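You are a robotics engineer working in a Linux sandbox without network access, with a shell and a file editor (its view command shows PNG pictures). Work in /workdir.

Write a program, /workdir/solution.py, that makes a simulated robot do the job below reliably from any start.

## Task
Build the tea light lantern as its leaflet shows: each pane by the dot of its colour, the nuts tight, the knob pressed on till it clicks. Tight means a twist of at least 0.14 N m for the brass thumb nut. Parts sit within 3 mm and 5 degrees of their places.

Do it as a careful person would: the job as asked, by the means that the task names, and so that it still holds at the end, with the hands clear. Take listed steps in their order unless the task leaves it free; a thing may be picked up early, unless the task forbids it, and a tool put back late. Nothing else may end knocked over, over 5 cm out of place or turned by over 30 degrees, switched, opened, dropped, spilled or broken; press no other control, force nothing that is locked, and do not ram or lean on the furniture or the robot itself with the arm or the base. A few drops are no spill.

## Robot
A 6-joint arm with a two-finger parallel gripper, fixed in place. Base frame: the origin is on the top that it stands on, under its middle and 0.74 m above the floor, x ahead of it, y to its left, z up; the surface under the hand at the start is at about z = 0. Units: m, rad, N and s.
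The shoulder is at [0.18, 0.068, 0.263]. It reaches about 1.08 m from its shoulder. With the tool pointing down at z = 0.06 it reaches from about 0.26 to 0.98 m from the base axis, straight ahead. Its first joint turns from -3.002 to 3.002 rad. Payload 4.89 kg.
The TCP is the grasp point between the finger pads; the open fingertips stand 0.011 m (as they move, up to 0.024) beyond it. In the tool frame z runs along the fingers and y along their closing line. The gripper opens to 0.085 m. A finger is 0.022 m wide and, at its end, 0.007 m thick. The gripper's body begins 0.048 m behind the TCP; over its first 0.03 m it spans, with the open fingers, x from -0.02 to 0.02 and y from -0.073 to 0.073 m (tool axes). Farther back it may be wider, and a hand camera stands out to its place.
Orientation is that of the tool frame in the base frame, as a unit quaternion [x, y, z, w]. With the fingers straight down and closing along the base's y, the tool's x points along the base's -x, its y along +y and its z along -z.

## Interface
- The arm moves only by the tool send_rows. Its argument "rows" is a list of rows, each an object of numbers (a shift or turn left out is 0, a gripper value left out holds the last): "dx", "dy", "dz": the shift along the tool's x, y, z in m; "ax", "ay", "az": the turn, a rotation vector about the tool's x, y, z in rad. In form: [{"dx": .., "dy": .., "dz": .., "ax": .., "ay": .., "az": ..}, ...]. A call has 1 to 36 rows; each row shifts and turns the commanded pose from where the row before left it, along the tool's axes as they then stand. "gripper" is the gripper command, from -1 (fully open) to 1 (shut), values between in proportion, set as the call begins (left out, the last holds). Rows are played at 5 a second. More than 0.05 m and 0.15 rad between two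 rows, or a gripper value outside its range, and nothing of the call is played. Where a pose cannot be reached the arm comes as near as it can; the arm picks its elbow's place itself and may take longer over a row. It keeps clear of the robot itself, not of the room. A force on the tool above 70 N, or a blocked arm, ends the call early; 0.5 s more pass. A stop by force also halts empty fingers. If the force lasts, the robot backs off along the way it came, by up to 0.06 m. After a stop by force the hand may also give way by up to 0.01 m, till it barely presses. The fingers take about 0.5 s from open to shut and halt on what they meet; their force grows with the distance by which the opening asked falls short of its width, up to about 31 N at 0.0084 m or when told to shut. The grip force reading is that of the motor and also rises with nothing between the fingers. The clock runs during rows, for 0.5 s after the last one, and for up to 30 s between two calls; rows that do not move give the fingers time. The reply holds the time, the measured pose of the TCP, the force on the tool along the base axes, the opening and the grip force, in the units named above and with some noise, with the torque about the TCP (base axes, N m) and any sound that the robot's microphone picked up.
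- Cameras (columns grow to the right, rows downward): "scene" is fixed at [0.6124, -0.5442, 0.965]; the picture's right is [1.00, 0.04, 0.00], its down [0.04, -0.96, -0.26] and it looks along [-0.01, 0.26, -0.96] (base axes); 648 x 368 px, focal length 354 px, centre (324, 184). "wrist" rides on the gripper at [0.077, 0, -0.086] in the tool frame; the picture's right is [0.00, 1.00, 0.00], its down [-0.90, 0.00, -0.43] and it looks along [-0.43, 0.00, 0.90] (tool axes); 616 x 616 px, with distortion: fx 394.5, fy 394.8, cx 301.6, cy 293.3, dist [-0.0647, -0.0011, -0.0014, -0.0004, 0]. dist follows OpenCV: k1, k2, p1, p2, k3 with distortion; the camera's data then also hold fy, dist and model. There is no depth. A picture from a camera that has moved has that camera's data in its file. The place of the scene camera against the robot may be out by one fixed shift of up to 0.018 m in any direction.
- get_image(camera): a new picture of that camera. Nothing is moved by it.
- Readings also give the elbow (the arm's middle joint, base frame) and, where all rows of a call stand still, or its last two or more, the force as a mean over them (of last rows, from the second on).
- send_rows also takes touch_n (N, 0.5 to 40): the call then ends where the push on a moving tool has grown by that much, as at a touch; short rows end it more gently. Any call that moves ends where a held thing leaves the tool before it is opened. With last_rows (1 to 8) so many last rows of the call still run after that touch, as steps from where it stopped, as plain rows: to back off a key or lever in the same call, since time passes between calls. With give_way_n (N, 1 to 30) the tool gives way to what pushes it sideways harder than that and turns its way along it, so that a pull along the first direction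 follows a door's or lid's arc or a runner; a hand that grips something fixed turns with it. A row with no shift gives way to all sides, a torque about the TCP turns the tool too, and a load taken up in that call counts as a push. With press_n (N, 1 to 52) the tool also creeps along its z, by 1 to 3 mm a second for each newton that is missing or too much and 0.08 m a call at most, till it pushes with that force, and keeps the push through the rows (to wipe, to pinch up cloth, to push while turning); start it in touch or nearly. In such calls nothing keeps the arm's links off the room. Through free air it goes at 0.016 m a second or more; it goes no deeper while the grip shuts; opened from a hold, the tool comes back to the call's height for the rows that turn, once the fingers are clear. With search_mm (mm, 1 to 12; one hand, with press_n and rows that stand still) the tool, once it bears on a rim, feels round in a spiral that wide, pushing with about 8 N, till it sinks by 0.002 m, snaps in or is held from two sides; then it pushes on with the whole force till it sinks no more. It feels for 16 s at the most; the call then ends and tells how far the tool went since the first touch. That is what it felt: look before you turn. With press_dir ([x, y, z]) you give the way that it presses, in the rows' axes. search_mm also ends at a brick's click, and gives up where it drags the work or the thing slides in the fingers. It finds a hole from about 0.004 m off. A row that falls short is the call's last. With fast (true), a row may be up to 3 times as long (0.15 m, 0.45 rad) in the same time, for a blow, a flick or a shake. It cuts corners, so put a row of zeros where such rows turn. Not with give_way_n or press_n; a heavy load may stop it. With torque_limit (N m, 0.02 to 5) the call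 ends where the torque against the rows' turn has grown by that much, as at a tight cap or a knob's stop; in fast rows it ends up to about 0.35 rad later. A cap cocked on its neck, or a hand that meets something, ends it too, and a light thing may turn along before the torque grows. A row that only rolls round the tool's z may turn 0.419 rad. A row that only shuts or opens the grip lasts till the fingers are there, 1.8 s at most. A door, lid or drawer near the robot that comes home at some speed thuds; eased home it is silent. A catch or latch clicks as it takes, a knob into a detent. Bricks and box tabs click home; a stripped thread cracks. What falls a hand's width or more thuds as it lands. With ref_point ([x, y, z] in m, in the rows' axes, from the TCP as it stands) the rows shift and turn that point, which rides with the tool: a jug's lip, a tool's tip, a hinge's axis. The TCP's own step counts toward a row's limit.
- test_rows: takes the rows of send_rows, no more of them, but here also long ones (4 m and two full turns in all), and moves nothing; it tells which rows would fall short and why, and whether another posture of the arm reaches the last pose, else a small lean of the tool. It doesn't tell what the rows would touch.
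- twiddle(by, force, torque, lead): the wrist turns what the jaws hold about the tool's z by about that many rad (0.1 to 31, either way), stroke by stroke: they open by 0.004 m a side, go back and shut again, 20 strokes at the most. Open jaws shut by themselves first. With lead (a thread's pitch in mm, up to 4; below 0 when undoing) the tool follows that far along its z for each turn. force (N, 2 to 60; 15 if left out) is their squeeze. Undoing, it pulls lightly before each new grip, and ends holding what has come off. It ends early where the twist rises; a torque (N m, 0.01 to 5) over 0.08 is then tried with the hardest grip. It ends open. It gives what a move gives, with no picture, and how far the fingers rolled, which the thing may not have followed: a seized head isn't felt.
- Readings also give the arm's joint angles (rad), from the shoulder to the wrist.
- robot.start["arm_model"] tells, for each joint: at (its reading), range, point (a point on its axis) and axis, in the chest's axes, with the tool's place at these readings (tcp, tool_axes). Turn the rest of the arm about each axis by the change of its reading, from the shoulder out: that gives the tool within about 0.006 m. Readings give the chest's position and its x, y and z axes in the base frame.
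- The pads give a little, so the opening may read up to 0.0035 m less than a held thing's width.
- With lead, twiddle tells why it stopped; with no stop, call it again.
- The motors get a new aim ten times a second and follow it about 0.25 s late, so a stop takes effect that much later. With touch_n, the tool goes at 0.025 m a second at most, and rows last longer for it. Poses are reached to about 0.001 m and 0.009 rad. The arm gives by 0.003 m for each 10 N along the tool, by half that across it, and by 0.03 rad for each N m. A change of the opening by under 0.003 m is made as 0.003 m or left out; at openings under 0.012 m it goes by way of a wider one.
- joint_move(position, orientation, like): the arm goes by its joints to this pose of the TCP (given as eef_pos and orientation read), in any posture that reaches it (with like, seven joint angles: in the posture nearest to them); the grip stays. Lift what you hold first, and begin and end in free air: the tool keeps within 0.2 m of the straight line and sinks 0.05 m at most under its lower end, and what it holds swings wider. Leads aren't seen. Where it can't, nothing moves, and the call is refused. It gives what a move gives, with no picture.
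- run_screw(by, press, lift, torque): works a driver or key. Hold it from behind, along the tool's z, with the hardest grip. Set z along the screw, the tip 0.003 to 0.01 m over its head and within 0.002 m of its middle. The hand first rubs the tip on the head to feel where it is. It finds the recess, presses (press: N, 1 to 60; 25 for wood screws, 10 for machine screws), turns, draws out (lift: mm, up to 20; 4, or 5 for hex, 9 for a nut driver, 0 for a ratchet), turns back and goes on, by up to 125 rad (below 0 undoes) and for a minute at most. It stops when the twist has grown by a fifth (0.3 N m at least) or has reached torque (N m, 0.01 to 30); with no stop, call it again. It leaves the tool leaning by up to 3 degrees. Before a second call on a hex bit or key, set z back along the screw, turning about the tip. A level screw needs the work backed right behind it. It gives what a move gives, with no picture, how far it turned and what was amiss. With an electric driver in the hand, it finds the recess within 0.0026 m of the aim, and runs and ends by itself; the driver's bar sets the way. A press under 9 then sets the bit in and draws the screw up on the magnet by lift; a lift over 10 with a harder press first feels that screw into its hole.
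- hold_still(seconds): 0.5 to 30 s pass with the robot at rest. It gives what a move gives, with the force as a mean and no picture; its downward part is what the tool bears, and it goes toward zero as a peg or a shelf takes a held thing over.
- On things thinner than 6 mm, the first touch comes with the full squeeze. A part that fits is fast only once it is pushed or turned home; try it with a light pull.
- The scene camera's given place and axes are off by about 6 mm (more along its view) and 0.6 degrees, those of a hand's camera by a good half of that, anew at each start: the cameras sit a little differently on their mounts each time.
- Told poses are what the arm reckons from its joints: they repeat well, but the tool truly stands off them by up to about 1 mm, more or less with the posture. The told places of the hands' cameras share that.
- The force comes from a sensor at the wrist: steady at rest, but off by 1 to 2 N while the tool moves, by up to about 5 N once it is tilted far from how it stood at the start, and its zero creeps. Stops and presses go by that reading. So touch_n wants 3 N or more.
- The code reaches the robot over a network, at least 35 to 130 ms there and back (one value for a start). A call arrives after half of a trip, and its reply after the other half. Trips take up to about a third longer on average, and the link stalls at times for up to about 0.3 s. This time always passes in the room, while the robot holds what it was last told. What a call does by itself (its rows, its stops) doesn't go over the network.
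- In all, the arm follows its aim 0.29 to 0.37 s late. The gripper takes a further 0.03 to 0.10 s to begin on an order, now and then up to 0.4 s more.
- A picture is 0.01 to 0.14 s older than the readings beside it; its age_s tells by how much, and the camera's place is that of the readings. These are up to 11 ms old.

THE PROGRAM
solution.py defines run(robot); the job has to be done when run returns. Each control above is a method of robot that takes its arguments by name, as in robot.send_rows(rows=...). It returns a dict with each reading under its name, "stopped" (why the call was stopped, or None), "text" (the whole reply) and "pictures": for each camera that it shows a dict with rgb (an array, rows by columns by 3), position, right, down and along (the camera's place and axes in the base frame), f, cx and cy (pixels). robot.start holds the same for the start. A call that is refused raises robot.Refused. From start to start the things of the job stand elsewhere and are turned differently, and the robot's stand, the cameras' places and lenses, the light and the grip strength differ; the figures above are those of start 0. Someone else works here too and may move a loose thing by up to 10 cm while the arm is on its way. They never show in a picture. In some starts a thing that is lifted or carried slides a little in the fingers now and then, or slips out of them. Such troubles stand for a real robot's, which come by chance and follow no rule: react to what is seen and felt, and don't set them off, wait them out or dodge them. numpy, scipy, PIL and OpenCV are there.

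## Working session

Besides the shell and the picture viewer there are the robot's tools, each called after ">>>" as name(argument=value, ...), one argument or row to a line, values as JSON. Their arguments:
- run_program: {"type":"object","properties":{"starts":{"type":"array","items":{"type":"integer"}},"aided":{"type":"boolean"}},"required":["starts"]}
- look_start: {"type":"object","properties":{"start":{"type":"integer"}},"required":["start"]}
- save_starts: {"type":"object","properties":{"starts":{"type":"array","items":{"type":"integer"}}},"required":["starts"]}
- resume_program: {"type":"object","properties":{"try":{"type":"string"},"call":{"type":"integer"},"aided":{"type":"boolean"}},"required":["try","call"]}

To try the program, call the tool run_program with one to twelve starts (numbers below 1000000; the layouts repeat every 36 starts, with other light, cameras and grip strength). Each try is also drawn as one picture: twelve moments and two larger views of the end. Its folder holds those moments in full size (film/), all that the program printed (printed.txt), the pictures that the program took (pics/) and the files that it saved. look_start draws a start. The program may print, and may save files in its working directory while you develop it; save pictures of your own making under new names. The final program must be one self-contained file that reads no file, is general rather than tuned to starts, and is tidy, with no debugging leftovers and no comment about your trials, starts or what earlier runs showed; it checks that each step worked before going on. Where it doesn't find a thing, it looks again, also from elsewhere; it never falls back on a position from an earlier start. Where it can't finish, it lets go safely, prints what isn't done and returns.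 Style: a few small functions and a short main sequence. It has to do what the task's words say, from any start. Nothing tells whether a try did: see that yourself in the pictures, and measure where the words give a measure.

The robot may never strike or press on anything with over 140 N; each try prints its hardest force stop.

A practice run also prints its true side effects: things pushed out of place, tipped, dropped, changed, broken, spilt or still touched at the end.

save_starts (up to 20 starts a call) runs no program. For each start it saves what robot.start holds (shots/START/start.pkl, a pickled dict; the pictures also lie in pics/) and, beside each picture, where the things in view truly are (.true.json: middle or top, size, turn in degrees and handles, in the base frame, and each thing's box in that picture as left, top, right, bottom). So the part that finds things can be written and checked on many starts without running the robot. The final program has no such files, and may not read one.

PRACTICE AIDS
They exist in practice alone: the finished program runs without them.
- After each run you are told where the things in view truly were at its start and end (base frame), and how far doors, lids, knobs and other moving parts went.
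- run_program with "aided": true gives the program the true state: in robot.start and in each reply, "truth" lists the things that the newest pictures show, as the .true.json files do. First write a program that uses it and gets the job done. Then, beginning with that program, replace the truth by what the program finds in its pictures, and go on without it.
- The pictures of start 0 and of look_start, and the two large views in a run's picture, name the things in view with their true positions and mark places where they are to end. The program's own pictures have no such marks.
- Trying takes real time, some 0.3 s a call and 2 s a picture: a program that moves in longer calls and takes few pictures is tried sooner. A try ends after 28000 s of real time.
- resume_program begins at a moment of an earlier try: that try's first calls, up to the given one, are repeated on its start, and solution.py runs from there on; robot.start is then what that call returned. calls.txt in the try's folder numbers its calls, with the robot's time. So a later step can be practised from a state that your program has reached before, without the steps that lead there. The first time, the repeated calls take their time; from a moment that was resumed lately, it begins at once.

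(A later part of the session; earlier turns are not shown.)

View /workdir/v/a.png

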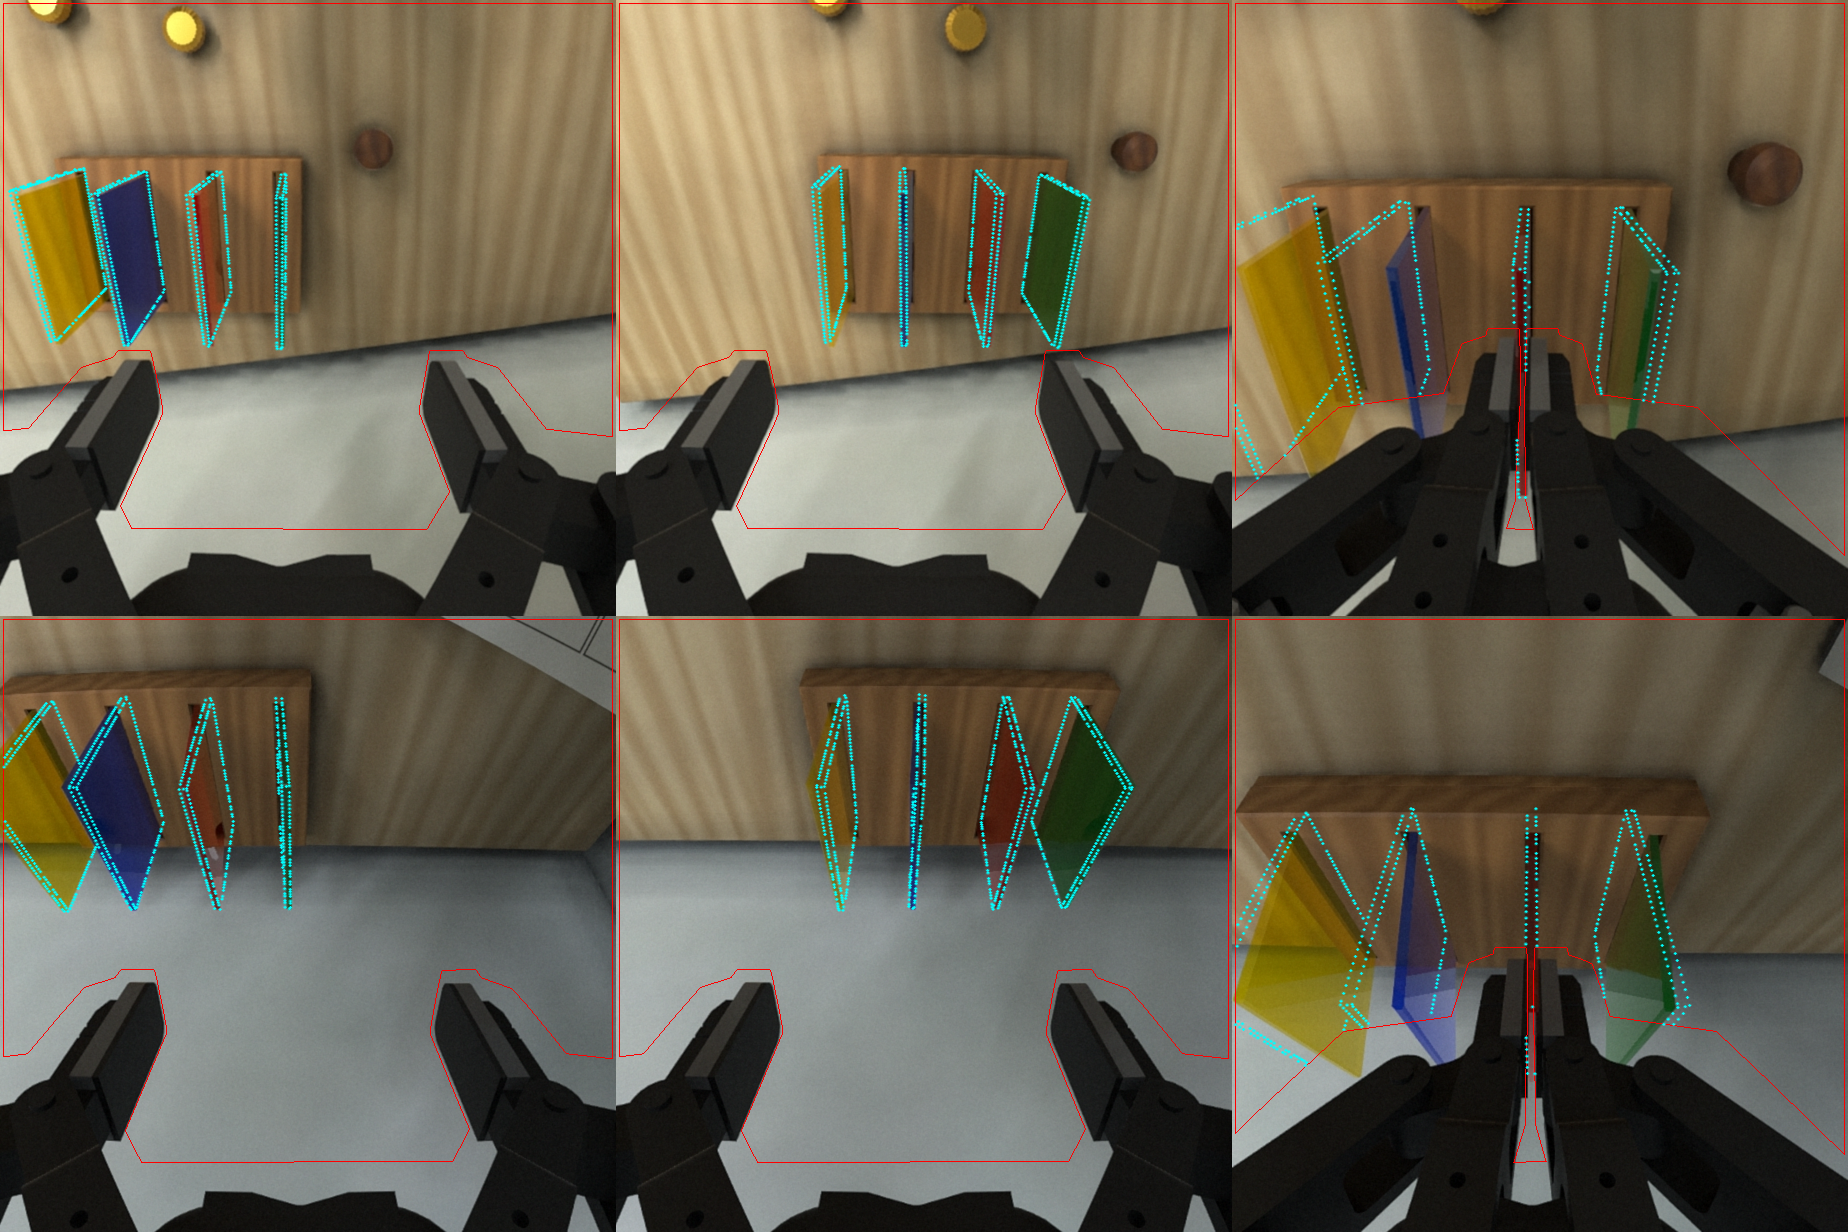

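```bash
cd /workdir; sed -n '/CHECKPOINT 9/,/CHECKPOINT 10/p' runs/020_start4/log.txt | grep -v -E "miss|stop" | cut -c1-110 | head -42; echo; sed -n '/CHECKPOINT 9/,/CHECKPOINT 10/p' runs/020_start3/log.txt | grep -v -E "miss|stop" | cut -c1-110 | head -24; sed -n '/CHECKPOINT 15/,$p' runs/020_start15/log.txt | cut -c1-150
```

```text
 475 CHECKPOINT 9 real 446.00 cpu 33.89 MB 375
 475 grasp green pane [747.1 -464.9 80.0] cost 3.46 rank 0 posture [-0.75 0.13 90.0] lean 0.70 way 3
 481   see green pane [-2.39 2.59 0.01] [2.73 -0.00 0.56] 0.61 0.66
 493   closed 3 0.00 2.80 39.20
 493   hold moved [-0.00 0.48 0.00] [-0.11 -0.00 0.02] 0.52
 495   seat [-0.00 -48.0 20.5] 180.00
 500     v77 truth-est (tool axes) [-0.57 -0.30 2.33] tilt 0
 500   lantern [-0.02 0.00 0.00] 0.07 0.59
 504     v78 truth-est (tool axes) [-0.78 -0.15 2.84] tilt 0
 504   lantern [-0.07 0.13 0.00] -0.09 0.56
 508   lower 91 True foot [-0.18 -48.5 90.8] [0.50 -0.40 -0.70]
 513   lower 26.50 True foot [0.31 -48.6 26.7] [0.50 -0.20 -1.00]
 515   lower 14.50 False foot [0.39 -49.0 23.3] [0.60 -0.10 -0.40]
 518   lower 14.50 False foot [0.39 -49.0 23.3] [0.50 -0.20 -0.60]
 520 TROUBLE the green pane would not go into its place
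 525 touch down green pane [406.1 -291.8 0.00]
 530   lower 6.00 True foot [-161.6 94.7 6.82] [0.50 -0.30 -1.10]
 532   lower -12.00 False foot [-161.3 95.5 1.92] [0.50 -0.30 -0.30]
 538     v79 truth-est (tool axes) [-0.19 0.45 0.45] tilt 0
 538   squared up [0.33 -0.00 -0.00] 0.03 1
 538   seat [-0.00 -48.0 20.5] -0.00
 543     v80 truth-est (tool axes) [-0.63 0.28 3.10] tilt 0
 543   lantern [0.14 -0.03 0.00] 0.03 0.56
 547     v81 truth-est (tool axes) [-0.39 -0.31 2.38] tilt 0
 547   lantern [-0.05 -0.01 0.00] -0.04 0.57
 553   lower 91 True foot [0.07 -48.6 91.0] [0.20 -0.20 -0.60]
 558   lower 26.50 True foot [0.27 -48.6 26.2] [0.50 -0.40 -0.80]
 560   lower 14.50 False foot [0.53 -49.0 23.5] [0.80 -0.20 0.10]
 562   lower 14.50 False foot [0.66 -49.2 23.4] [0.70 -0.40 0.40]
 566 TROUBLE the green pane would not go into its place
 570 touch down green pane [406.1 -291.7 0.00]
 575   lower 6.00 True foot [-161.9 95.3 6.03] [0.70 -0.20 -0.80]
 578   lower -12.00 False foot [-162.0 95.3 2.43] [0.30 0.20 0.30]
 583     v82 truth-est (tool axes) [-1.04 0.15 -0.12] tilt 0
 583   squared up [0.51 0.00 0.00] 0.03 1
 583   seat [-0.00 -48.0 20.5] -0.00
 588     v83 truth-est (tool axes) [-0.02 -0.37 -0.44] tilt 0
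 588   lantern [-0.17 -0.03 0.00] 0.00 0.56
 592     v84 truth-est (tool axes) [-0.37 -0.13 0.14] tilt 0
 592   lantern [0.16 -0.10 0.00] -0.07 0.59
 597   lower 91 True foot [0.23 -47.8 91.7] [0.40 0.00 -1.00]
 601   lower 26.50 True foot [-0.28 -47.8 26.6] [0.20 0.00 -1.00]

 497 CHECKPOINT 9 real 706.61 cpu 46.55 MB 391
 497 grasp green pane [727.7 -448.7 80.0] cost 2.45 rank 0 posture [-0.76 0.19 116.9] lean 0.45 way 3
 507   see green pane [1.44 -7.29 -0.09] [3.56 0.09 3.92] 0.41 0.72
 519   closed 3 0.00 2.70 21.10
 519   hold moved [-0.00 -0.22 0.00] [0.17 -0.00 -0.19] 0.49
 521   seat [-48.0 0.00 20.5] 90.00
 525     v84 truth-est (tool axes) [-1.15 0.40 6.91] tilt 1
 525   lantern [0.62 0.52 0.00] -0.08 0.61
 529     v85 truth-est (tool axes) [-1.19 -0.07 6.73] tilt 1
 529   lantern [0.01 -0.44 0.00] -0.10 0.58
 536   lower 91 True foot [-48.2 -0.97 90.9] [0.00 -0.30 0.20]
 540   lower 26.50 False foot [-48.0 -0.61 28.4] [0.00 0.10 1.00]
 542   lower 14.50 False foot [-48.0 -0.61 28.3] [0.00 -0.10 1.20]
 545 TROUBLE the green pane would not go into its place
 549 touch down green pane [458.7 -386.8 0.00]
 553   lower 6.00 False foot [-154.1 -11.0 7.52] [0.10 -0.20 0.90]
 561     v86 truth-est (tool axes) [-1.17 0.53 -0.02] tilt 0
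 561   squared up [1.03 0.00 0.00] 0.03 1
 561   seat [-48.0 0.00 20.5] -90.00
 564     v87 truth-est (tool axes) [-0.03 -0.10 -0.68] tilt 0
 564   lantern [0.11 -0.01 0.00] 0.10 0.60
 569     v88 truth-est (tool axes) [-0.18 -0.12 -0.38] tilt 0
 569   lantern [-0.01 0.13 0.00] -0.14 0.56
 576   lower 91 True foot [-48.1 -0.25 90.5] [-0.10 -0.20 0.40]
 756 CHECKPOINT 15 real 1021.88 cpu 54.56 MB 342
 756 grasp nut [859.3 -402.2 27.9] cost 13.97 rank 0 posture [-0.73 1.35 27.1] lean 24.00 way 3
 762   see nut [-0.26 0.06 0.00] [0.00 0.00 0.00] 0.46 1.00
 770     stop [859.4 -402.8 36.9] gap 40.80 stopped in row 6: the force on the tool changed by as much as was asked; the commanded pos 
 770 TROUBLE the fingers met something beside the nut
 781   see nut [0.32 -0.24 0.00] [0.00 0.00 0.00] 0.64 1.00
 781 spot knob [913.0 -295.7] 0 0.51 True
 781 grasp nut [859.4 -402.4 27.9] cost 17.84 rank 0 posture [-0.73 1.35 26.9] lean 24.00 way 3
 788   see nut [-0.38 0.24 0.00] [0.00 0.00 0.00] 0.47 1.00
 797     stop [859.1 -402.7 36.4] gap 40.00 stopped in row 6: the force on the tool changed by as much as was asked; the commanded pos 
 797 TROUBLE the fingers met something beside the nut
 807   see nut [0.27 0.11 0.00] [0.00 0.00 0.00] 0.64 1.00
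 807   see knob [-0.11 0.22 0.00] [0.00 0.00 0.00] 0.50 1.00
 807 grasp nut [859.3 -402.1 27.9] cost 21.88 rank 0 posture [-0.73 1.35 27.2] lean 24.00 way 3
```

```bash
cd /workdir && ls && wc -l src/* && cat build.sh && cat src/a_geometry.py src/b_shapes.py
```

```text
__pycache__
build.sh
cal0.py
cols.pkl
dev.py
devhooks.py
dims.py
e1.py
e10.py
e11.py
e12.py
e13.py
e2.py
e3.py
e4.py
e5.py
e6.py
e7.py
e8.py
e9.py
ed.py
geo.py
lib0.py
mont.py
mounts.pkl
old
pics
runs
shots
shows.py
solution.py
src
start0
t1.py
t2.py
tab.py
tr.py
v
vis0.py
vw.py
   80 src/a_geometry.py
  176 src/b_shapes.py
  105 src/c_arm.py
  314 src/d_vision.py
  209 src/e_bench.py
  345 src/f_work.py
  113 src/g_main.py
 1342 total
#!/bin/bash
cd /workdir; cat src/*.py devhooks.py > solution.py; for a in "$@"; do echo "$a" >> solution.py; done; python -m py_compile solution.py && python -m pyflakes solution.py 2>/dev/null | head
"""Builds the tea light lantern of the leaflet with the wrist camera and the sense of touch.

Lengths are in millimetres, angles in radians and poses are 4 x 4 matrices in the base frame.
"""
import functools
import itertools

import cv2
import numpy as np
from numpy.linalg import inv, norm
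from scipy.optimize import least_squares
from scipy.spatial.transform import Rotation

PI = np.pi
DEG = PI / 180
UP = np.array([0.0, 0.0, 1.0])


class Trouble(Exception):
    """A step did not work out."""


# ---------------------------------------------------------------- poses

def pose(shift=(0, 0, 0), turn=(0, 0, 0)):
    matrix = np.eye(4)
    matrix[:3, :3] = cv2.Rodrigues(np.array(turn, float))[0]
    matrix[:3, 3] = shift
    return matrix


def flat(x=0.0, y=0.0, z=0.0, yaw=0.0):
    return pose((x, y, z), (0, 0, yaw))


def pointing(point, yaw, lean=0.0):
    """Tool pose with the fingers down, leant towards the heading; the camera trails behind."""
    return flat(*point, yaw) @ pose(turn=(0, PI - lean, 0))


def raised(matrix, height):
    return flat(z=height) @ matrix


def apply(matrix, points):
    return np.asarray(points, float) @ matrix[:3, :3].T + matrix[:3, 3]


def turn_of(matrix):
    return Rotation.from_matrix(matrix[:3, :3]).as_rotvec()


def yaw_of(matrix):
    return np.arctan2(matrix[1, 0], matrix[0, 0])


def tilt_of(matrix):
    return np.arccos(np.clip(matrix[2, 2], -1, 1))


def wrap(angle):
    return (angle + PI) % (2 * PI) - PI


def unit(vectors):
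    return vectors / (norm(vectors, axis=-1, keepdims=True) + 1e-12)


def heading(yaw):
    return np.array([np.cos(yaw), np.sin(yaw), 0.0])


def bearing(point):
    return np.arctan2(point[1], point[0])


def swing(start, end):
    """The shortest turn that takes one direction into another."""
    axis = np.cross(start, end)
    return unit(axis) * np.arctan2(norm(axis), start @ end)


# ---------------------------------------------------------------- shapes

def circle(radius, x=0, y=0, count=48):
    angles = np.arange(count) * 2 * PI / count
    return np.c_[x + radius * np.cos(angles), y + radius * np.sin(angles)]


def oblong(half_x, half_y, x=0, y=0):
    return np.array([(-1, -1), (1, -1), (1, 1), (-1, 1)]) * (half_x, half_y) + (x, y)


def edge_points(start, end, face, other_face):
    """Evenly spaced rows of point, direction and the normals of the two faces that meet there."""
    start, end, face, other_face = (np.reshape(array, (-1, 3)) for array in (start, end, face, other_face))
    ends = np.cumsum(norm(end - start, axis=1))
    stations = np.arange(0.9, ends[-1], 2.1)
    index = np.searchsorted(ends, stations)
    direction = unit(end - start)[index]
    points = end[index] - direction * (ends[index] - stations)[:, None]
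    return np.hstack([points, direction, face[index], other_face[index]])


class Body:
    """An outline that is scaled along a profile of (scale, height) pairs."""

    def __init__(self, outline, profile, x=0, y=0):
        self.centre, self.half = np.array([x, y]), np.abs(outline).max(0)
        self.round = len(outline) > 20
        self.profile = np.array(profile, float)
        rings = np.array([np.c_[outline * scale + (x, y), np.full(len(outline), z)]
                          for scale, z in [(0, profile[0][1]), *profile, (0, profile[-1][1])]])
        beside = np.roll(rings, -1, 1)
        faces = unit(np.cross(beside[1:] - rings[:-1], rings[1:] - beside[:-1]))
        self.edges = np.vstack([
            edge_points(rings[1:-1], beside[1:-1], faces[:-1], faces[1:]),
            edge_points(rings[1:-2], rings[2:-1], faces[1:-1], np.roll(faces, 1, 1)[1:-1])])

    def distance(self, points):
        """About how far the points lie outside; hollows count as filled."""
        offset, z = np.abs(points[..., :2] - self.centre), points[..., 2]
        nearest = np.full(z.shape, np.inf)
        for (scale0, z0), (scale1, z1) in zip(self.profile, self.profile[1:]):
            if z1 > z0:
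                scale = np.interp(z, (z0, z1), (scale0, scale1))
                aside = (np.hypot(offset[..., 0], offset[..., 1]) - scale * self.half[0] if self.round else
                         np.maximum(offset[..., 0] - scale * self.half[0], offset[..., 1] - scale * self.half[1]))
                nearest = np.minimum(nearest, np.maximum(aside, np.maximum(z0 - z, z - z1)))
        return nearest


def turned(*profile, x=0, y=0):
    return Body(circle(1), profile, x, y)


def prism(outline, bottom, top):
    return Body(np.array(outline, float), [(1, bottom), (1, top)])


def mark(outline, z):
    """The edges of a hole or a dot in a level face."""
    points = np.c_[outline, np.full(len(outline), z)]
    normals = np.tile(UP, (len(points), 1))
    return edge_points(points, np.roll(points, -1, 0), normals, normals * 0)


class Shape:
    """A kind of part, standing on its origin. It looks the same again after a turn by its period."""

    def __init__(self, name, colour, bodies, marks=(), period=0.0):
        self.name, self.colour, self.bodies, self.period = name, colour, bodies, period
        self.edges = np.vstack([body.edges for body in bodies] + list(marks))
        self.radius = norm(self.edges[:, :2], axis=1).max()
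        self.height = bodies[0].profile[:, 1].max()
        self.inside = np.array([(*(bodies[0].half * spot), z * self.height) for z in (0.45, 0.7)
                                for spot in circle(0.6, count=8)])

    def distance(self, points):
        return np.min([body.distance(points) for body in self.bodies], axis=0)

    def outline(self, eye):
        """Points and directions of the edges that face an eye."""
        point, direction, face, other_face = np.split(self.edges, 4, axis=1)
        front, other_front = (((eye - point) * normal).sum(1) > 0 for normal in (face, other_face))
        sharp = (face * other_face).sum(1) < 0.8
        shown = (front != other_front) | (sharp & front)
        return point[shown], direction[shown]


ROD, ROD_TOP, PLATE_TOP, DOT = 48, 112, 20, 62
CORNERS = [(ROD, ROD), (-ROD, ROD), (-ROD, -ROD), (ROD, -ROD)]
SIDES = [(1, 0), (0, 1), (-1, 0), (0, -1)]
PANE_COLOURS = ("red", "yellow", "green", "blue")

BASE = Shape("base", "slate", period=PI / 2,
             bodies=[prism(oblong(72, 72), 0, PLATE_TOP)]
             + [turned((2.8, PLATE_TOP), (2.8, ROD_TOP - 1), (2, ROD_TOP), x=x, y=y) for x, y in CORNERS],
             marks=[mark(circle(6.5, DOT * x, DOT * y, 16), PLATE_TOP) for x, y in SIDES]
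             + [mark(oblong(11.2, 11.2, x, y), PLATE_TOP) for x, y in CORNERS] + [mark(circle(29.2), PLATE_TOP)])
COASTER = Shape("coaster", "cork", [turned((28, 0), (28, 13), (23, 13), (23, 8))])
HOLDER = Shape("holder", "brass", [turned((22, 0), (22, 13), (20.5, 13), (20.5, 2))])
TEA_LIGHT = Shape("tea light", "wax", [turned((19, 0), (19, 18))])
POST = Shape("post", "walnut", period=2 * PI, marks=[mark(circle(3.6, count=16), 78)],
             bodies=[prism([(-10, -10), (-2.25, -10), (-2.25, -4.8), (2.25, -4.8), (2.25, -10), (10, -10), (10, 10),
                            (-10, 10), (-10, 2.25), (-4.8, 2.25), (-4.8, -2.25), (-10, -2.25)], 0, 78)])
PANES = [Shape(colour + " pane", colour, [prism(oblong(42, 1.5), 0, 72)], period=PI) for colour in PANE_COLOURS]
PANE_CORNER = Shape("lower corner of a pane, seen edge on", None, PANES[0].bodies)
PANE_CORNER.edges = np.array([(-42.0, 0, 0, 0, 1, 0, -1, 0, 0, 0, 0, -1)])
FRAME = Shape("frame", "walnut", [prism(oblong(61, 61), 0, 10)], period=PI / 2,
              marks=[mark(circle(32.5), 10)] + [mark(circle(3.9, x, y, 16), 10) for x, y in CORNERS])
NUT = Shape("nut", "brass", [turned((7, 0), (7, 7), (11, 7.7), (11, 16), (8, 18))])
COWL = Shape("cowl", "copper", [turned((31.3, 0), (31.3, 6.5), (37, 6.5), (37, 7.5), (14, 22), (14, 40), (12.5, 42),
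                                       (3, 42), (3, 50))])
KNOB = Shape("knob", "walnut", [turned((8, 0), (8, 9), (10.8, 10.6), (12, 16.5), (11, 22), (7, 25.7))])
RACK = Shape("rack", "cork", [prism(oblong(55, 18), 0, 20)])


class Thing:
    """A shape at a pose."""

    def __init__(self, shape, place):
        self.shape, self.pose = shape, place

    def distance(self, points):
        return self.shape.distance(apply(inv(self.pose), points))

    def middle(self):
        return apply(self.pose, UP * self.shape.height / 2)


class Lantern(Shape):
    """The base with all that has been built on it."""

    def __init__(self):
        super().__init__("lantern", BASE.colour, BASE.bodies, period=BASE.period)
        self.edges, self.parts = BASE.edges, []

    def add(self, shape, seat):
        self.parts.append(Thing(shape, seat))
        if shape in (FRAME, COWL):
            self.edges = np.vstack([self.edges, shape.edges + np.r_[seat[:3, 3], np.zeros(9)]])

    def distance(self, points):
        return np.min([part.distance(points) for part in [BASE, *self.parts]], axis=0)

    def top(self):
        return max([ROD_TOP] + [part.pose[2, 3] + part.shape.height for part in self.parts])


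def block(corners, x_from, x_to, spacing):
    """Points all through a four-cornered figure in the tool's y and z that is drawn out along its x."""
    a, b, c, d = np.array(corners, float)
    xs, across, along = (np.linspace(0, 1, int(length / spacing) + 2)
                         for length in (x_to - x_from, norm(b - a), norm(d - a)))
    figure = [(a + (b - a) * u) * (1 - v) + (d + (c - d) * u) * v for u in across for v in along]
    return np.array([(x_from + (x_to - x_from) * x, *point) for x in xs for point in figure])


@functools.cache
def fingers(gap):
    """The convex pieces of the fingers and the palm as points in the tool frame."""
    half, tip = gap / 2, fingertip(gap)
    finger = [block([(half, tip), (half + 8, tip), (half + 8, tip - 38), (half, tip - 38)], -11, 11, 5),
              block([(half + 8, tip - 4), (half + 15, tip - 9), (half + 17, tip - 47), (half, tip - 38)], -11, 11, 6),
              block([(half, tip - 39), (half + 36, tip - 47), (half / 2 + 54, -72), (14, -62)], -19, 19, 8)]
    return finger + [piece * (1, -1, 1) for piece in finger] + [block(oblong(40, 20, 0, -72), -20, 20, 8)]


HAND_BODY = np.vstack([block(oblong(42, 50, 0, -138), -42, 42, 20), block(oblong(22, 25, 0, -104), 56, 106, 12),
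                       block(oblong(22, 23, 0, -92), -76, -38, 12)])


def fingertip(gap):
    """How far the fingertips stand beyond the grasp point."""
    return np.interp(gap, (0, 30, 60, 85), (24, 24, 19.3, 11))
```

```bash
cd /workdir && cat src/c_arm.py src/d_vision.py
```

```text
# ---------------------------------------------------------------- arm

FIRST_AXIS, SHOULDER_Z, WRIST_SIDE, WRIST_LINK, WRIST_TO_TCP, STRETCH = 60, 263, 134, 100, 242, 812
ROLL_LIMIT = 3.0
FULL_GAP = 85


def posture(tool):
    """The first joint, the last joint and the reach to spare at a tool pose."""
    x, y, z = tool[:3, 3] - WRIST_TO_TCP * tool[:3, 2] - (FIRST_AXIS, 0, SHOULDER_Z)
    first = np.arctan2(y, x) - np.arcsin(min(1, WRIST_SIDE / np.hypot(x, y)))
    side = heading(first + PI / 2)
    link = unit(np.cross(tool[:3, 2], side))
    roll = np.arctan2(np.cross(link, -tool[:3, 0]) @ tool[:3, 2], link @ -tool[:3, 0])
    return first, roll, STRETCH - norm((x, y, z) - WRIST_SIDE * side - WRIST_LINK * link)


def reachable(tool):
    _, roll, spare = posture(tool)
    return abs(roll) < ROLL_LIMIT and spare > 0


def between(start, end, step, turn_step):
    """Poses along a straight line, rolling the way round that the last joint allows."""
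    lean = swing(start[:3, 2], end[:3, 2])
    roll = yaw_of(inv(pose(turn=lean) @ start) @ end)
    (first0, roll0, _), (first1, roll1, _) = posture(start), posture(end)
    roll += 2 * PI * round((roll1 - roll0 - wrap(first1 - first0) - roll) / (2 * PI))
    shift = end[:3, 3] - start[:3, 3]
    count = int(max(1, np.ceil(norm(shift) / step), np.ceil(np.hypot(norm(lean), roll) / turn_step)))
    poses = []
    for part in np.arange(1, count + 1) / count:
        poses.append(pose(turn=lean * part) @ start @ flat(yaw=roll * part))
        poses[-1][:3, 3] = start[:3, 3] + shift * part
    return poses


class Arm:
    """Moves the tool and keeps the latest readings."""

    def __init__(self, robot):
        self.robot = robot
        self.sounds, self.asked = "", FULL_GAP
        self.act(robot.start)

    def read(self, reply):
        self.reply = reply
        self.pose = pose(np.array(reply["eef_pos"]) * 1000, Rotation.from_quat(reply["orientation"]).as_rotvec())
        self.gap = reply["finger_gap"] * 1000
        self.sounds += "".join(line for line in reply["text"].splitlines() if line.startswith("heard"))
        return reply

    def act(self, reply):
        """Takes over from a call that has left the tool where it saw fit."""
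        self.read(reply)
        self.aim = self.pose
        return reply

    def rows(self, goals, step, turn_step):
        rows, last = [], self.aim
        for goal in goals:
            for target in between(last, goal, step, turn_step):
                change = inv(last) @ target
                values = np.r_[change[:3, 3] / 1000, turn_of(change)]
                rows.append(dict(zip(("dx", "dy", "dz", "ax", "ay", "az"), values.tolist())))
                last = target
        return rows

    def can_pass(self, *goals):
        return "would fall short" not in self.robot.test_rows(rows=self.rows(goals, 150, 0.7)[:36])["text"]

    def move(self, *goals, step=40, turn_step=0.14, **options):
        """Goes through the goals in straight lines; tells whether it got to the last one."""
        rows = self.rows(goals, step, turn_step)
        for first in range(0, len(rows), 36):
            reply = self.read(self.robot.send_rows(rows=rows[first:first + 36], **options))
            if reply["stopped"] or "out of reach" in reply["text"]:
                self.aim = self.pose
                return False
        self.aim = goals[-1]
        return True

    def settle(self):
        """Takes out what the tool stands off its aim by more than the drive's own grain."""
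        goal = self.aim
        for _ in range(3):
            shift = self.pose[:3, 3] - goal[:3, 3]
            turn = turn_of(self.pose @ inv(goal))
            shift, turn = shift * (abs(shift) > 0.65), turn * (abs(turn) > 0.006)
            if not shift.any() and not turn.any():
                break
            self.aim = pose(turn=turn) @ goal
            self.aim[:3, 3] = goal[:3, 3] + shift
            if not self.move(goal):
                break

    def grip(self, gap):
        self.asked = float(np.clip(gap, 0, FULL_GAP))
        self.read(self.robot.send_rows(rows=[{"dz": 0.0}], gripper=1 - 2 * self.asked / FULL_GAP))

    def empty(self):
        """Whether nothing keeps the fingers from the opening asked."""
        return self.gap < self.asked + 0.25


# ---------------------------------------------------------------- pictures

def camera_pose(picture):
    told = np.eye(4)
    told[:3, :3] = Rotation.from_matrix(np.c_[picture["right"], picture["down"], picture["along"]]).as_matrix()
    told[:3, 3] = np.array(picture["position"]) * 1000
    return told


class View:
    """One picture of the wrist camera, taken from a tool pose with the camera at its seat on the hand."""

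    def __init__(self, picture, tool, seat, gap, wood):
        self.tool, self.pose = tool, tool @ seat
        self.focus = np.array([picture["f"], picture.get("fy", picture["f"])])
        self.middle = np.array([picture["cx"], picture["cy"]])
        self.lens = picture.get("dist", np.zeros(5))
        self.image = cv2.GaussianBlur(picture["rgb"].astype(np.float32), (0, 0), 0.7)
        logs = np.log(self.image + 8)
        self.tones = np.dstack([logs.mean(2), -np.diff(logs)]) - wood.astype(np.float32)
        self.masks = {}
        along_x, along_y = (cv2.Sobel(logs, cv2.CV_32F, *order) / 8 for order in ((1, 0), (0, 1)))
        xx, yy, xy = (along_x ** 2).sum(2), (along_y ** 2).sum(2), (along_x * along_y).sum(2)
        self.grain = np.dstack([xx - yy, 2 * xy]) / (xx + yy + 0.002)[..., None]
        self.open = np.ones(self.image.shape[:2], np.uint8)
        for piece in fingers(round(gap) + 2):
            cv2.fillConvexPoly(self.open, cv2.convexHull(self.project(piece, inv(seat)).astype(np.int32)), 0)
        self.open = cv2.erode(self.open, np.ones((7, 7)), borderValue=0)
        self.rgb = picture["rgb"]  # dev

    def mask(self, colour):
        if colour not in self.masks:
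            (hue_from, hue_to), (pale, strong), (dark, bright) = COLOURS[colour]
            light, red, yellow = cv2.split(self.tones)
            strength, hue = cv2.cartToPolar(red, yellow, angleInDegrees=True)
            self.masks[colour] = np.uint8(((hue - hue_from) % 360 <= hue_to - hue_from) & (pale <= strength)
                                          & (strength < strong) & (dark < light) & (light < bright))
        return self.masks[colour]

    def project(self, points, to_camera=None):
        local = apply(inv(self.pose) if to_camera is None else to_camera, points)
        x, y = (np.clip(local[..., k] / np.maximum(local[..., 2], 1), -1.5, 1.5) for k in (0, 1))
        k1, k2, p1, p2, k3 = self.lens
        square = x * x + y * y
        gain = 1 + square * (k1 + square * (k2 + square * k3))
        return np.stack([x * gain + 2 * p1 * x * y + p2 * (square + 2 * x * x),
                         y * gain + 2 * p2 * x * y + p1 * (square + 2 * y * y)], -1) * self.focus + self.middle

    def shows(self, pixels):
        return sample(self.open, pixels, cv2.INTER_NEAREST) > 0

    def edges(self, shape, place, others=(), most=600):
        """The edges of a shape that nothing hides, in the shape's own frame; of those that crowd, the nearest."""
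        eye = (inv(place) @ self.pose)[:3, 3]
        points, directions = shape.outline(eye)
        distances = norm(points - eye, axis=1)
        order = np.argsort(distances)
        cells = self.project(apply(place, points[order])) // (2 * self.focus[0] / distances.mean())
        kept = np.sort(order[np.unique(cells @ (1, 10000), return_index=True)[1]])
        points, directions = (array[kept[::len(kept) // most + 1]] for array in (points, directions))
        rays = points[:, None] + unit(eye - points)[:, None] * (np.arange(1, 42) ** 1.3)[:, None]
        free = self.shows(self.project(apply(place, points))) & (shape.distance(rays).min(1) > -0.15)
        rays = apply(place, rays)
        for other in others:
            near = free & (norm(rays[..., :2] - other.pose[:2, 3], axis=2).min(1) < other.shape.radius + 30)
            if near.any():
                free[near] = other.distance(rays[near]).min(1) > 0.8
        return points[free], directions[free]

    def normals(self, points, directions):
        pixels = self.project(points)
        return pixels, unit(self.project(points + 0.1 * directions) - pixels)[:, ::-1] * (1, -1)

    def agreement(self, pixels, normals):
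        """How well the picture's edges run across the normals at these pixels, from -1 to 1."""
        grain = sample(self.grain, pixels)
        return grain[..., 0] * (normals[:, 0] ** 2 - normals[:, 1] ** 2) + grain[..., 1] * 2 * normals.prod(1)

    def snap(self, pixels, normals, reach):
        """Moves each pixel along its normal onto the clearest edge; tells also which found one."""
        steps = np.arange(-reach - 1, reach + 1.1, 0.5)
        lines = pixels[:, None] + normals[:, None] * steps[:, None]
        beside = normals[:, None, ::-1] * (1, -1)
        profile = sum(sample(self.image, lines + k * beside, cv2.INTER_CUBIC) for k in (-1, 0, 1)) / 3
        slope, steps = norm(profile[:, 2:] - profile[:, :-2], axis=2), steps[1:-1]
        peaks = (slope[:, 1:-1] >= slope[:, 2:]) & (slope[:, 1:-1] >= slope[:, :-2]) & (slope[:, 1:-1] > 3)
        best = np.argmax(peaks * (slope ** 0.5 * np.exp(-0.5 * (steps / reach) ** 2))[:, 1:-1], axis=1) + 1
        left, top, right = (slope[np.arange(len(best)), best + k] for k in (-1, 0, 1))
        offset = steps[best] + 0.25 * (left - right) / np.minimum(left - 2 * top + right, -1e-6)
        return pixels + normals * offset[:, None], peaks.any(1)


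def sample(image, pixels, method=cv2.INTER_LINEAR):
    shape = pixels.shape[:-1]
    if not pixels.size:
        return np.zeros(shape + image.shape[2:])
    values = cv2.remap(image, pixels.reshape(-1, shape[-1], 2).astype(np.float32), None, method)
    return values.reshape(shape + image.shape[2:])


def match(views, shape, place, reach, turns=(0.0,), others=(), axes=None):
    """The pose at which a shape's edges fit best, and how well they do.

    The shape is slid along the x and y of the axes and turned about their z; by default they lie level.
    """
    axes = flat(*place[:3, 3]) if axes is None else axes
    steps = np.linspace(-reach, reach, 2 * min(16, int(reach * 1.6)) + 1)
    shifts = np.array(list(itertools.product(steps, steps)))
    best, best_score = place, -1.0
    for turn in turns:
        trial = axes @ flat(yaw=turn) @ inv(axes) @ place
        total, count = np.zeros(len(shifts)), 30
        for view in views:
            points, directions = view.edges(shape, trial, others, 150)
            points = apply(trial, points)
            pixels, normals = view.normals(points, directions @ trial[:3, :3].T)
            drift = np.array([view.project(points + axis) - pixels for axis in axes[:3, :2].T])
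            total += view.agreement(pixels + np.tensordot(shifts, drift, 1), normals).sum(1)
            count += len(points)
        if total.max() / count > best_score:
            best, best_score = pose(axes[:3, :2] @ shifts[total.argmax()]) @ trial, total.max() / count
    return best, best_score


def fit_edges(views, shape, to_camera, changes, spread, others=(), reaches=(3, 2, 1.5)):
    """The small changes that lay a shape's edges onto the pictures' edges.

    to_camera(changes, view) is the shape's pose in that camera; spread tells how large each change may be.
    """
    for reach in reaches:
        pairs = []
        for view in views:
            place = view.pose @ to_camera(changes, view)
            points, directions = view.edges(shape, place, others)
            pixels, normals = view.normals(apply(place, points), directions @ place[:3, :3].T)
            pixels, found = view.snap(pixels, normals, reach)
            pairs.append((view, points[found], pixels[found], normals[found]))

        def misses(values):
            across = np.concatenate([((view.project(points, to_camera(values, view)) - pixels) * normals).sum(1)
                                     for view, points, pixels, normals in pairs])
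            scale = max(0.4, reach / 5)
            return np.r_[np.sign(across) * np.sqrt(np.log1p((across / scale) ** 2)), values / spread]

        changes = least_squares(misses, changes, x_scale=spread, max_nfev=12).x
    return changes


def refine(views, shape, place, spread, others=(), axes=None):
    """Fits a pose to a fraction of a pixel; spread bounds the shifts along the axes and the turns about them."""
    axes = place if axes is None else axes
    free = np.nonzero(spread)[0]

    def moved(changes):
        values = np.zeros(6)
        values[free] = changes
        return axes @ pose(values[:3], values[3:]) @ inv(axes) @ place

    return moved(fit_edges(views, shape, lambda changes, view: inv(view.pose) @ moved(changes),
                           np.zeros(len(free)), np.array(spread)[free], others))


class Imprint:
    """The edges of a thing just where one picture shows them, to be looked for in later pictures."""

    def __init__(self, view, shape, place):
        points, directions = view.edges(shape, place)
        to_camera = inv(view.pose) @ place
        pixels, normals = view.normals(apply(place, points), directions @ place[:3, :3].T)
        snapped, found = view.snap(pixels, normals, 2.5)
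        found &= view.agreement(snapped, normals) > 0.25
        shifts = (snapped - pixels) / view.focus * apply(to_camera, points)[:, 2:]
        self.points, self.directions = (points + shifts @ to_camera[:2, :3])[found], directions[found]

    def outline(self, eye):
        return self.points, self.directions

    def distance(self, points):
        return np.ones(points.shape[:-1])


def follow(view, imprint, hold):
    """Where a held thing is now, after any slide or swivel between the pads, and how well it fits there.

    Of the changes that explain the picture, a small one and one straight down are preferred.
    """
    place, closing = view.tool @ hold, view.tool[:3, 1]
    pads = flat(*apply(view.tool, (0, 0, 15)), bearing(closing) + PI / 2) @ pose(turn=(PI / 2, 0, 0))
    points, directions = view.edges(imprint, place, most=120)
    slides = np.array(list(itertools.product(np.arange(-10, 10.1, 0.5), np.arange(-18, 6.1, 0.75))))
    shifts, unlikely = slides @ pads[:3, :2].T, abs(slides) @ (0.025, 0.004)
    best, best_score = place, -1.0
    for turn in np.arange(-12, 12.1, 0.75) * DEG:
        trial = pads @ flat(yaw=turn) @ inv(pads) @ place
        _, normals = view.normals(apply(trial, points), directions @ trial[:3, :3].T)
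        scores = view.agreement(view.project(apply(trial, points) + shifts[:, None]), normals).mean(1)
        scores -= unlikely + 0.5 * abs(turn)
        if scores.max() > best_score:
            best, best_score = pose(shifts[scores.argmax()]) @ trial, scores.max()
    place = refine([view], imprint, best, (0.04, 0.3, 0.1, 0.003, 0.003, 0.004), axes=pads)
    return inv(view.tool) @ place, best_score


def calibrate(views, base):
    """Fits the base and the camera's seat on the hand to pictures from all round the base."""
    def to_camera(changes, view):
        return inv(view.pose @ pose(changes[:3], changes[3:6])) @ base @ pose(changes[6:9], changes[9:])

    def misses(changes):
        return np.r_[np.ravel([view.project(plate, to_camera(changes, view)) - pixels
                               for view, pixels in zip(views, seen)]), changes / spread]

    spread = np.array([5, 5, 5, 0.02, 0.02, 0.02, 10, 10, 0.3, 0.001, 0.001, 0.1])
    plate = np.c_[CORNERS, np.full(4, PLATE_TOP)]
    seen = [view.project(apply(match([view], BASE, base, 32, np.arange(-6, 7, 1.5) * DEG)[0], plate)) for view in views]
    rough = least_squares(misses, np.zeros(12), x_scale=spread, loss="cauchy", f_scale=4).x
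    changes = fit_edges(views, BASE, to_camera, rough, spread, reaches=(8, 5, 3, 2, 1.5))
    return pose(changes[:3], changes[3:6]), base @ pose(changes[6:9], changes[9:])


# ---------------------------------------------------------------- finding things

# Hue in degrees, saturation and brightness of each material, all taken against the table's wood.
COLOURS = {"table": ((-180, 180), (0, 0.075), (-1.2, 0.7)),
           "slate": ((-140, -100), (0.25, 0.55), (-2.0, -0.2)),
           "wax": ((-150, -105), (0.13, 0.3), (-0.1, 2)),
           "cork": ((36, 62), (0.14, 0.32), (-0.8, 0.3)),
           "walnut": ((-35, 36), (0.11, 0.42), (-3, -0.3)),
           "copper": ((15, 45), (0.33, 1.0), (-3, 2)),
           "brass": ((66, 115), (0.25, 3), (-3, 2)),
           "red": ((-35, 36), (0.38, 3), (-3, 2)),
           "yellow": ((68, 98), (0.25, 3), (-3, 2)),
           "green": ((98, 205), (0.22, 3), (-3, 0)),
           "blue": ((-116, -55), (0.22, 3), (-3, 0))}
DOT_TONES = {"red": (0.75, -0.2), "yellow": (0.06, 0.75), "green": (-0.65, 0.25), "blue": (-0.57, -0.8)}
WOOD = np.array([4.85, 0.12, 0.27])


def colour_share(views, colour, points):
    """At each point, the share of the pictures showing it that have this colour there, and their number."""
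    hits = count = np.zeros(points.shape[:-1], np.float32)
    for view in views:
        pixels = view.project(points)
        shown = view.shows(pixels)
        hits, count = hits + sample(view.mask(colour), pixels) * shown, count + shown
    return hits / np.maximum(count, 1), count


def spots(views, shape, centre, span, level, most):
    """The likeliest places for a shape, going by its colour alone."""
    steps = np.arange(-span, span, 2.5)
    grid = np.dstack([*np.meshgrid(centre[0] + steps, centre[1] + steps), np.full((len(steps),) * 2, level)])
    heights = {max(shape.height * 0.9, shape.height - 9), shape.height * 0.45}
    filled = np.prod([colour_share(views, shape.colour, grid + UP * z)[0] for z in heights], axis=0)
    size = shape.radius / 2.5 * (0.3 if shape in PANES else 0.5)
    peaks = cv2.GaussianBlur(filled, (0, 0), size) - cv2.GaussianBlur(filled, (0, 0), size * 2)
    found = []
    while len(found) < most and peaks.max() > 0.025:
        spot = grid[np.unravel_index(peaks.argmax(), peaks.shape)]
        near = norm(grid - spot, axis=2) < shape.radius * 1.3
        found.append(np.average(grid[near], 0, np.maximum(peaks[near] - 0.5 * peaks.max(), 0)))
        peaks[norm(grid - found[-1], axis=2) < shape.radius * 1.5] = 0
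    return found


def facing(views, point, most=3):
    """The pictures that show a point best."""
    showing = [view for view in views if view.shows(view.project(point + np.c_[oblong(8, 8), np.zeros(4)])).all()]
    return sorted(showing, key=lambda view: norm(view.pose[:3, 3] - point))[:most]


def search(views, shape, place, reach, others=()):
    """The best fit of a shape near a place, however it is turned, and how well it fits."""
    step = 3.5 / shape.radius
    turns = np.arange(0, min(shape.period, PI / 2 if shape is POST else PI), step) if shape.period else (0,)
    place, _ = match(views, shape, place, reach, turns, others)
    return locate(views, shape, place, others)


def locate(views, shape, place, others=(), reach=5):
    """The exact pose of a shape that stands about at a place, and how well it fits there."""
    turns = np.arange(-3, 4) / shape.radius if shape.period else (0,)
    place, _ = match(views, shape, place, reach, turns, others)
    place = refine(views, shape, place, (3, 3, 0, 0.05 * (shape in PANES), 0, 0.1 * bool(shape.period)), others)
    if shape is POST:
        place = max((place @ flat(yaw=k * PI / 2) for k in range(4)), key=lambda turn: grooves_show(views, turn))
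    return match(views, shape, place, 0, others=others)


def grooves_show(views, place):
    """How much the two places on a post's top where its grooves should be differ from the wood beside them."""
    notch, wood = oblong(0.8, 0.8, -7.3), np.vstack([oblong(0.8, 0.8, -7, y) for y in (-5.3, 5.3)])
    return sum(norm(tone([view], side, notch, POST.height) - tone([view], side, wood, POST.height))
               for view in views for side in (place, place @ flat(yaw=PI / 2)))


def has_colour(views, shape, place):
    """Whether the pictures show a shape's colour at a pose; for a pane, more of it than of any other pane's."""
    shares = {colour: colour_share(views, colour, apply(place, shape.inside))[0].mean()
              for colour in (PANE_COLOURS if shape in PANES else [shape.colour])}
    return shares[shape.colour] == max(shares.values()) > (0.15 if shape in PANES else 0.4)


def tone(views, place, outline, z):
    """The typical colour along a level outline."""
    points = apply(place, np.c_[outline, np.full(len(outline), z)])
    return np.median(np.vstack([sample(view.tones, view.project(points)) for view in views]), axis=0)


def nearest_turn(place, before, period):
    """A pose turned by whole periods to be most like an earlier one."""
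    return place @ flat(yaw=-round(yaw_of(inv(before) @ place) / period) * period)
```

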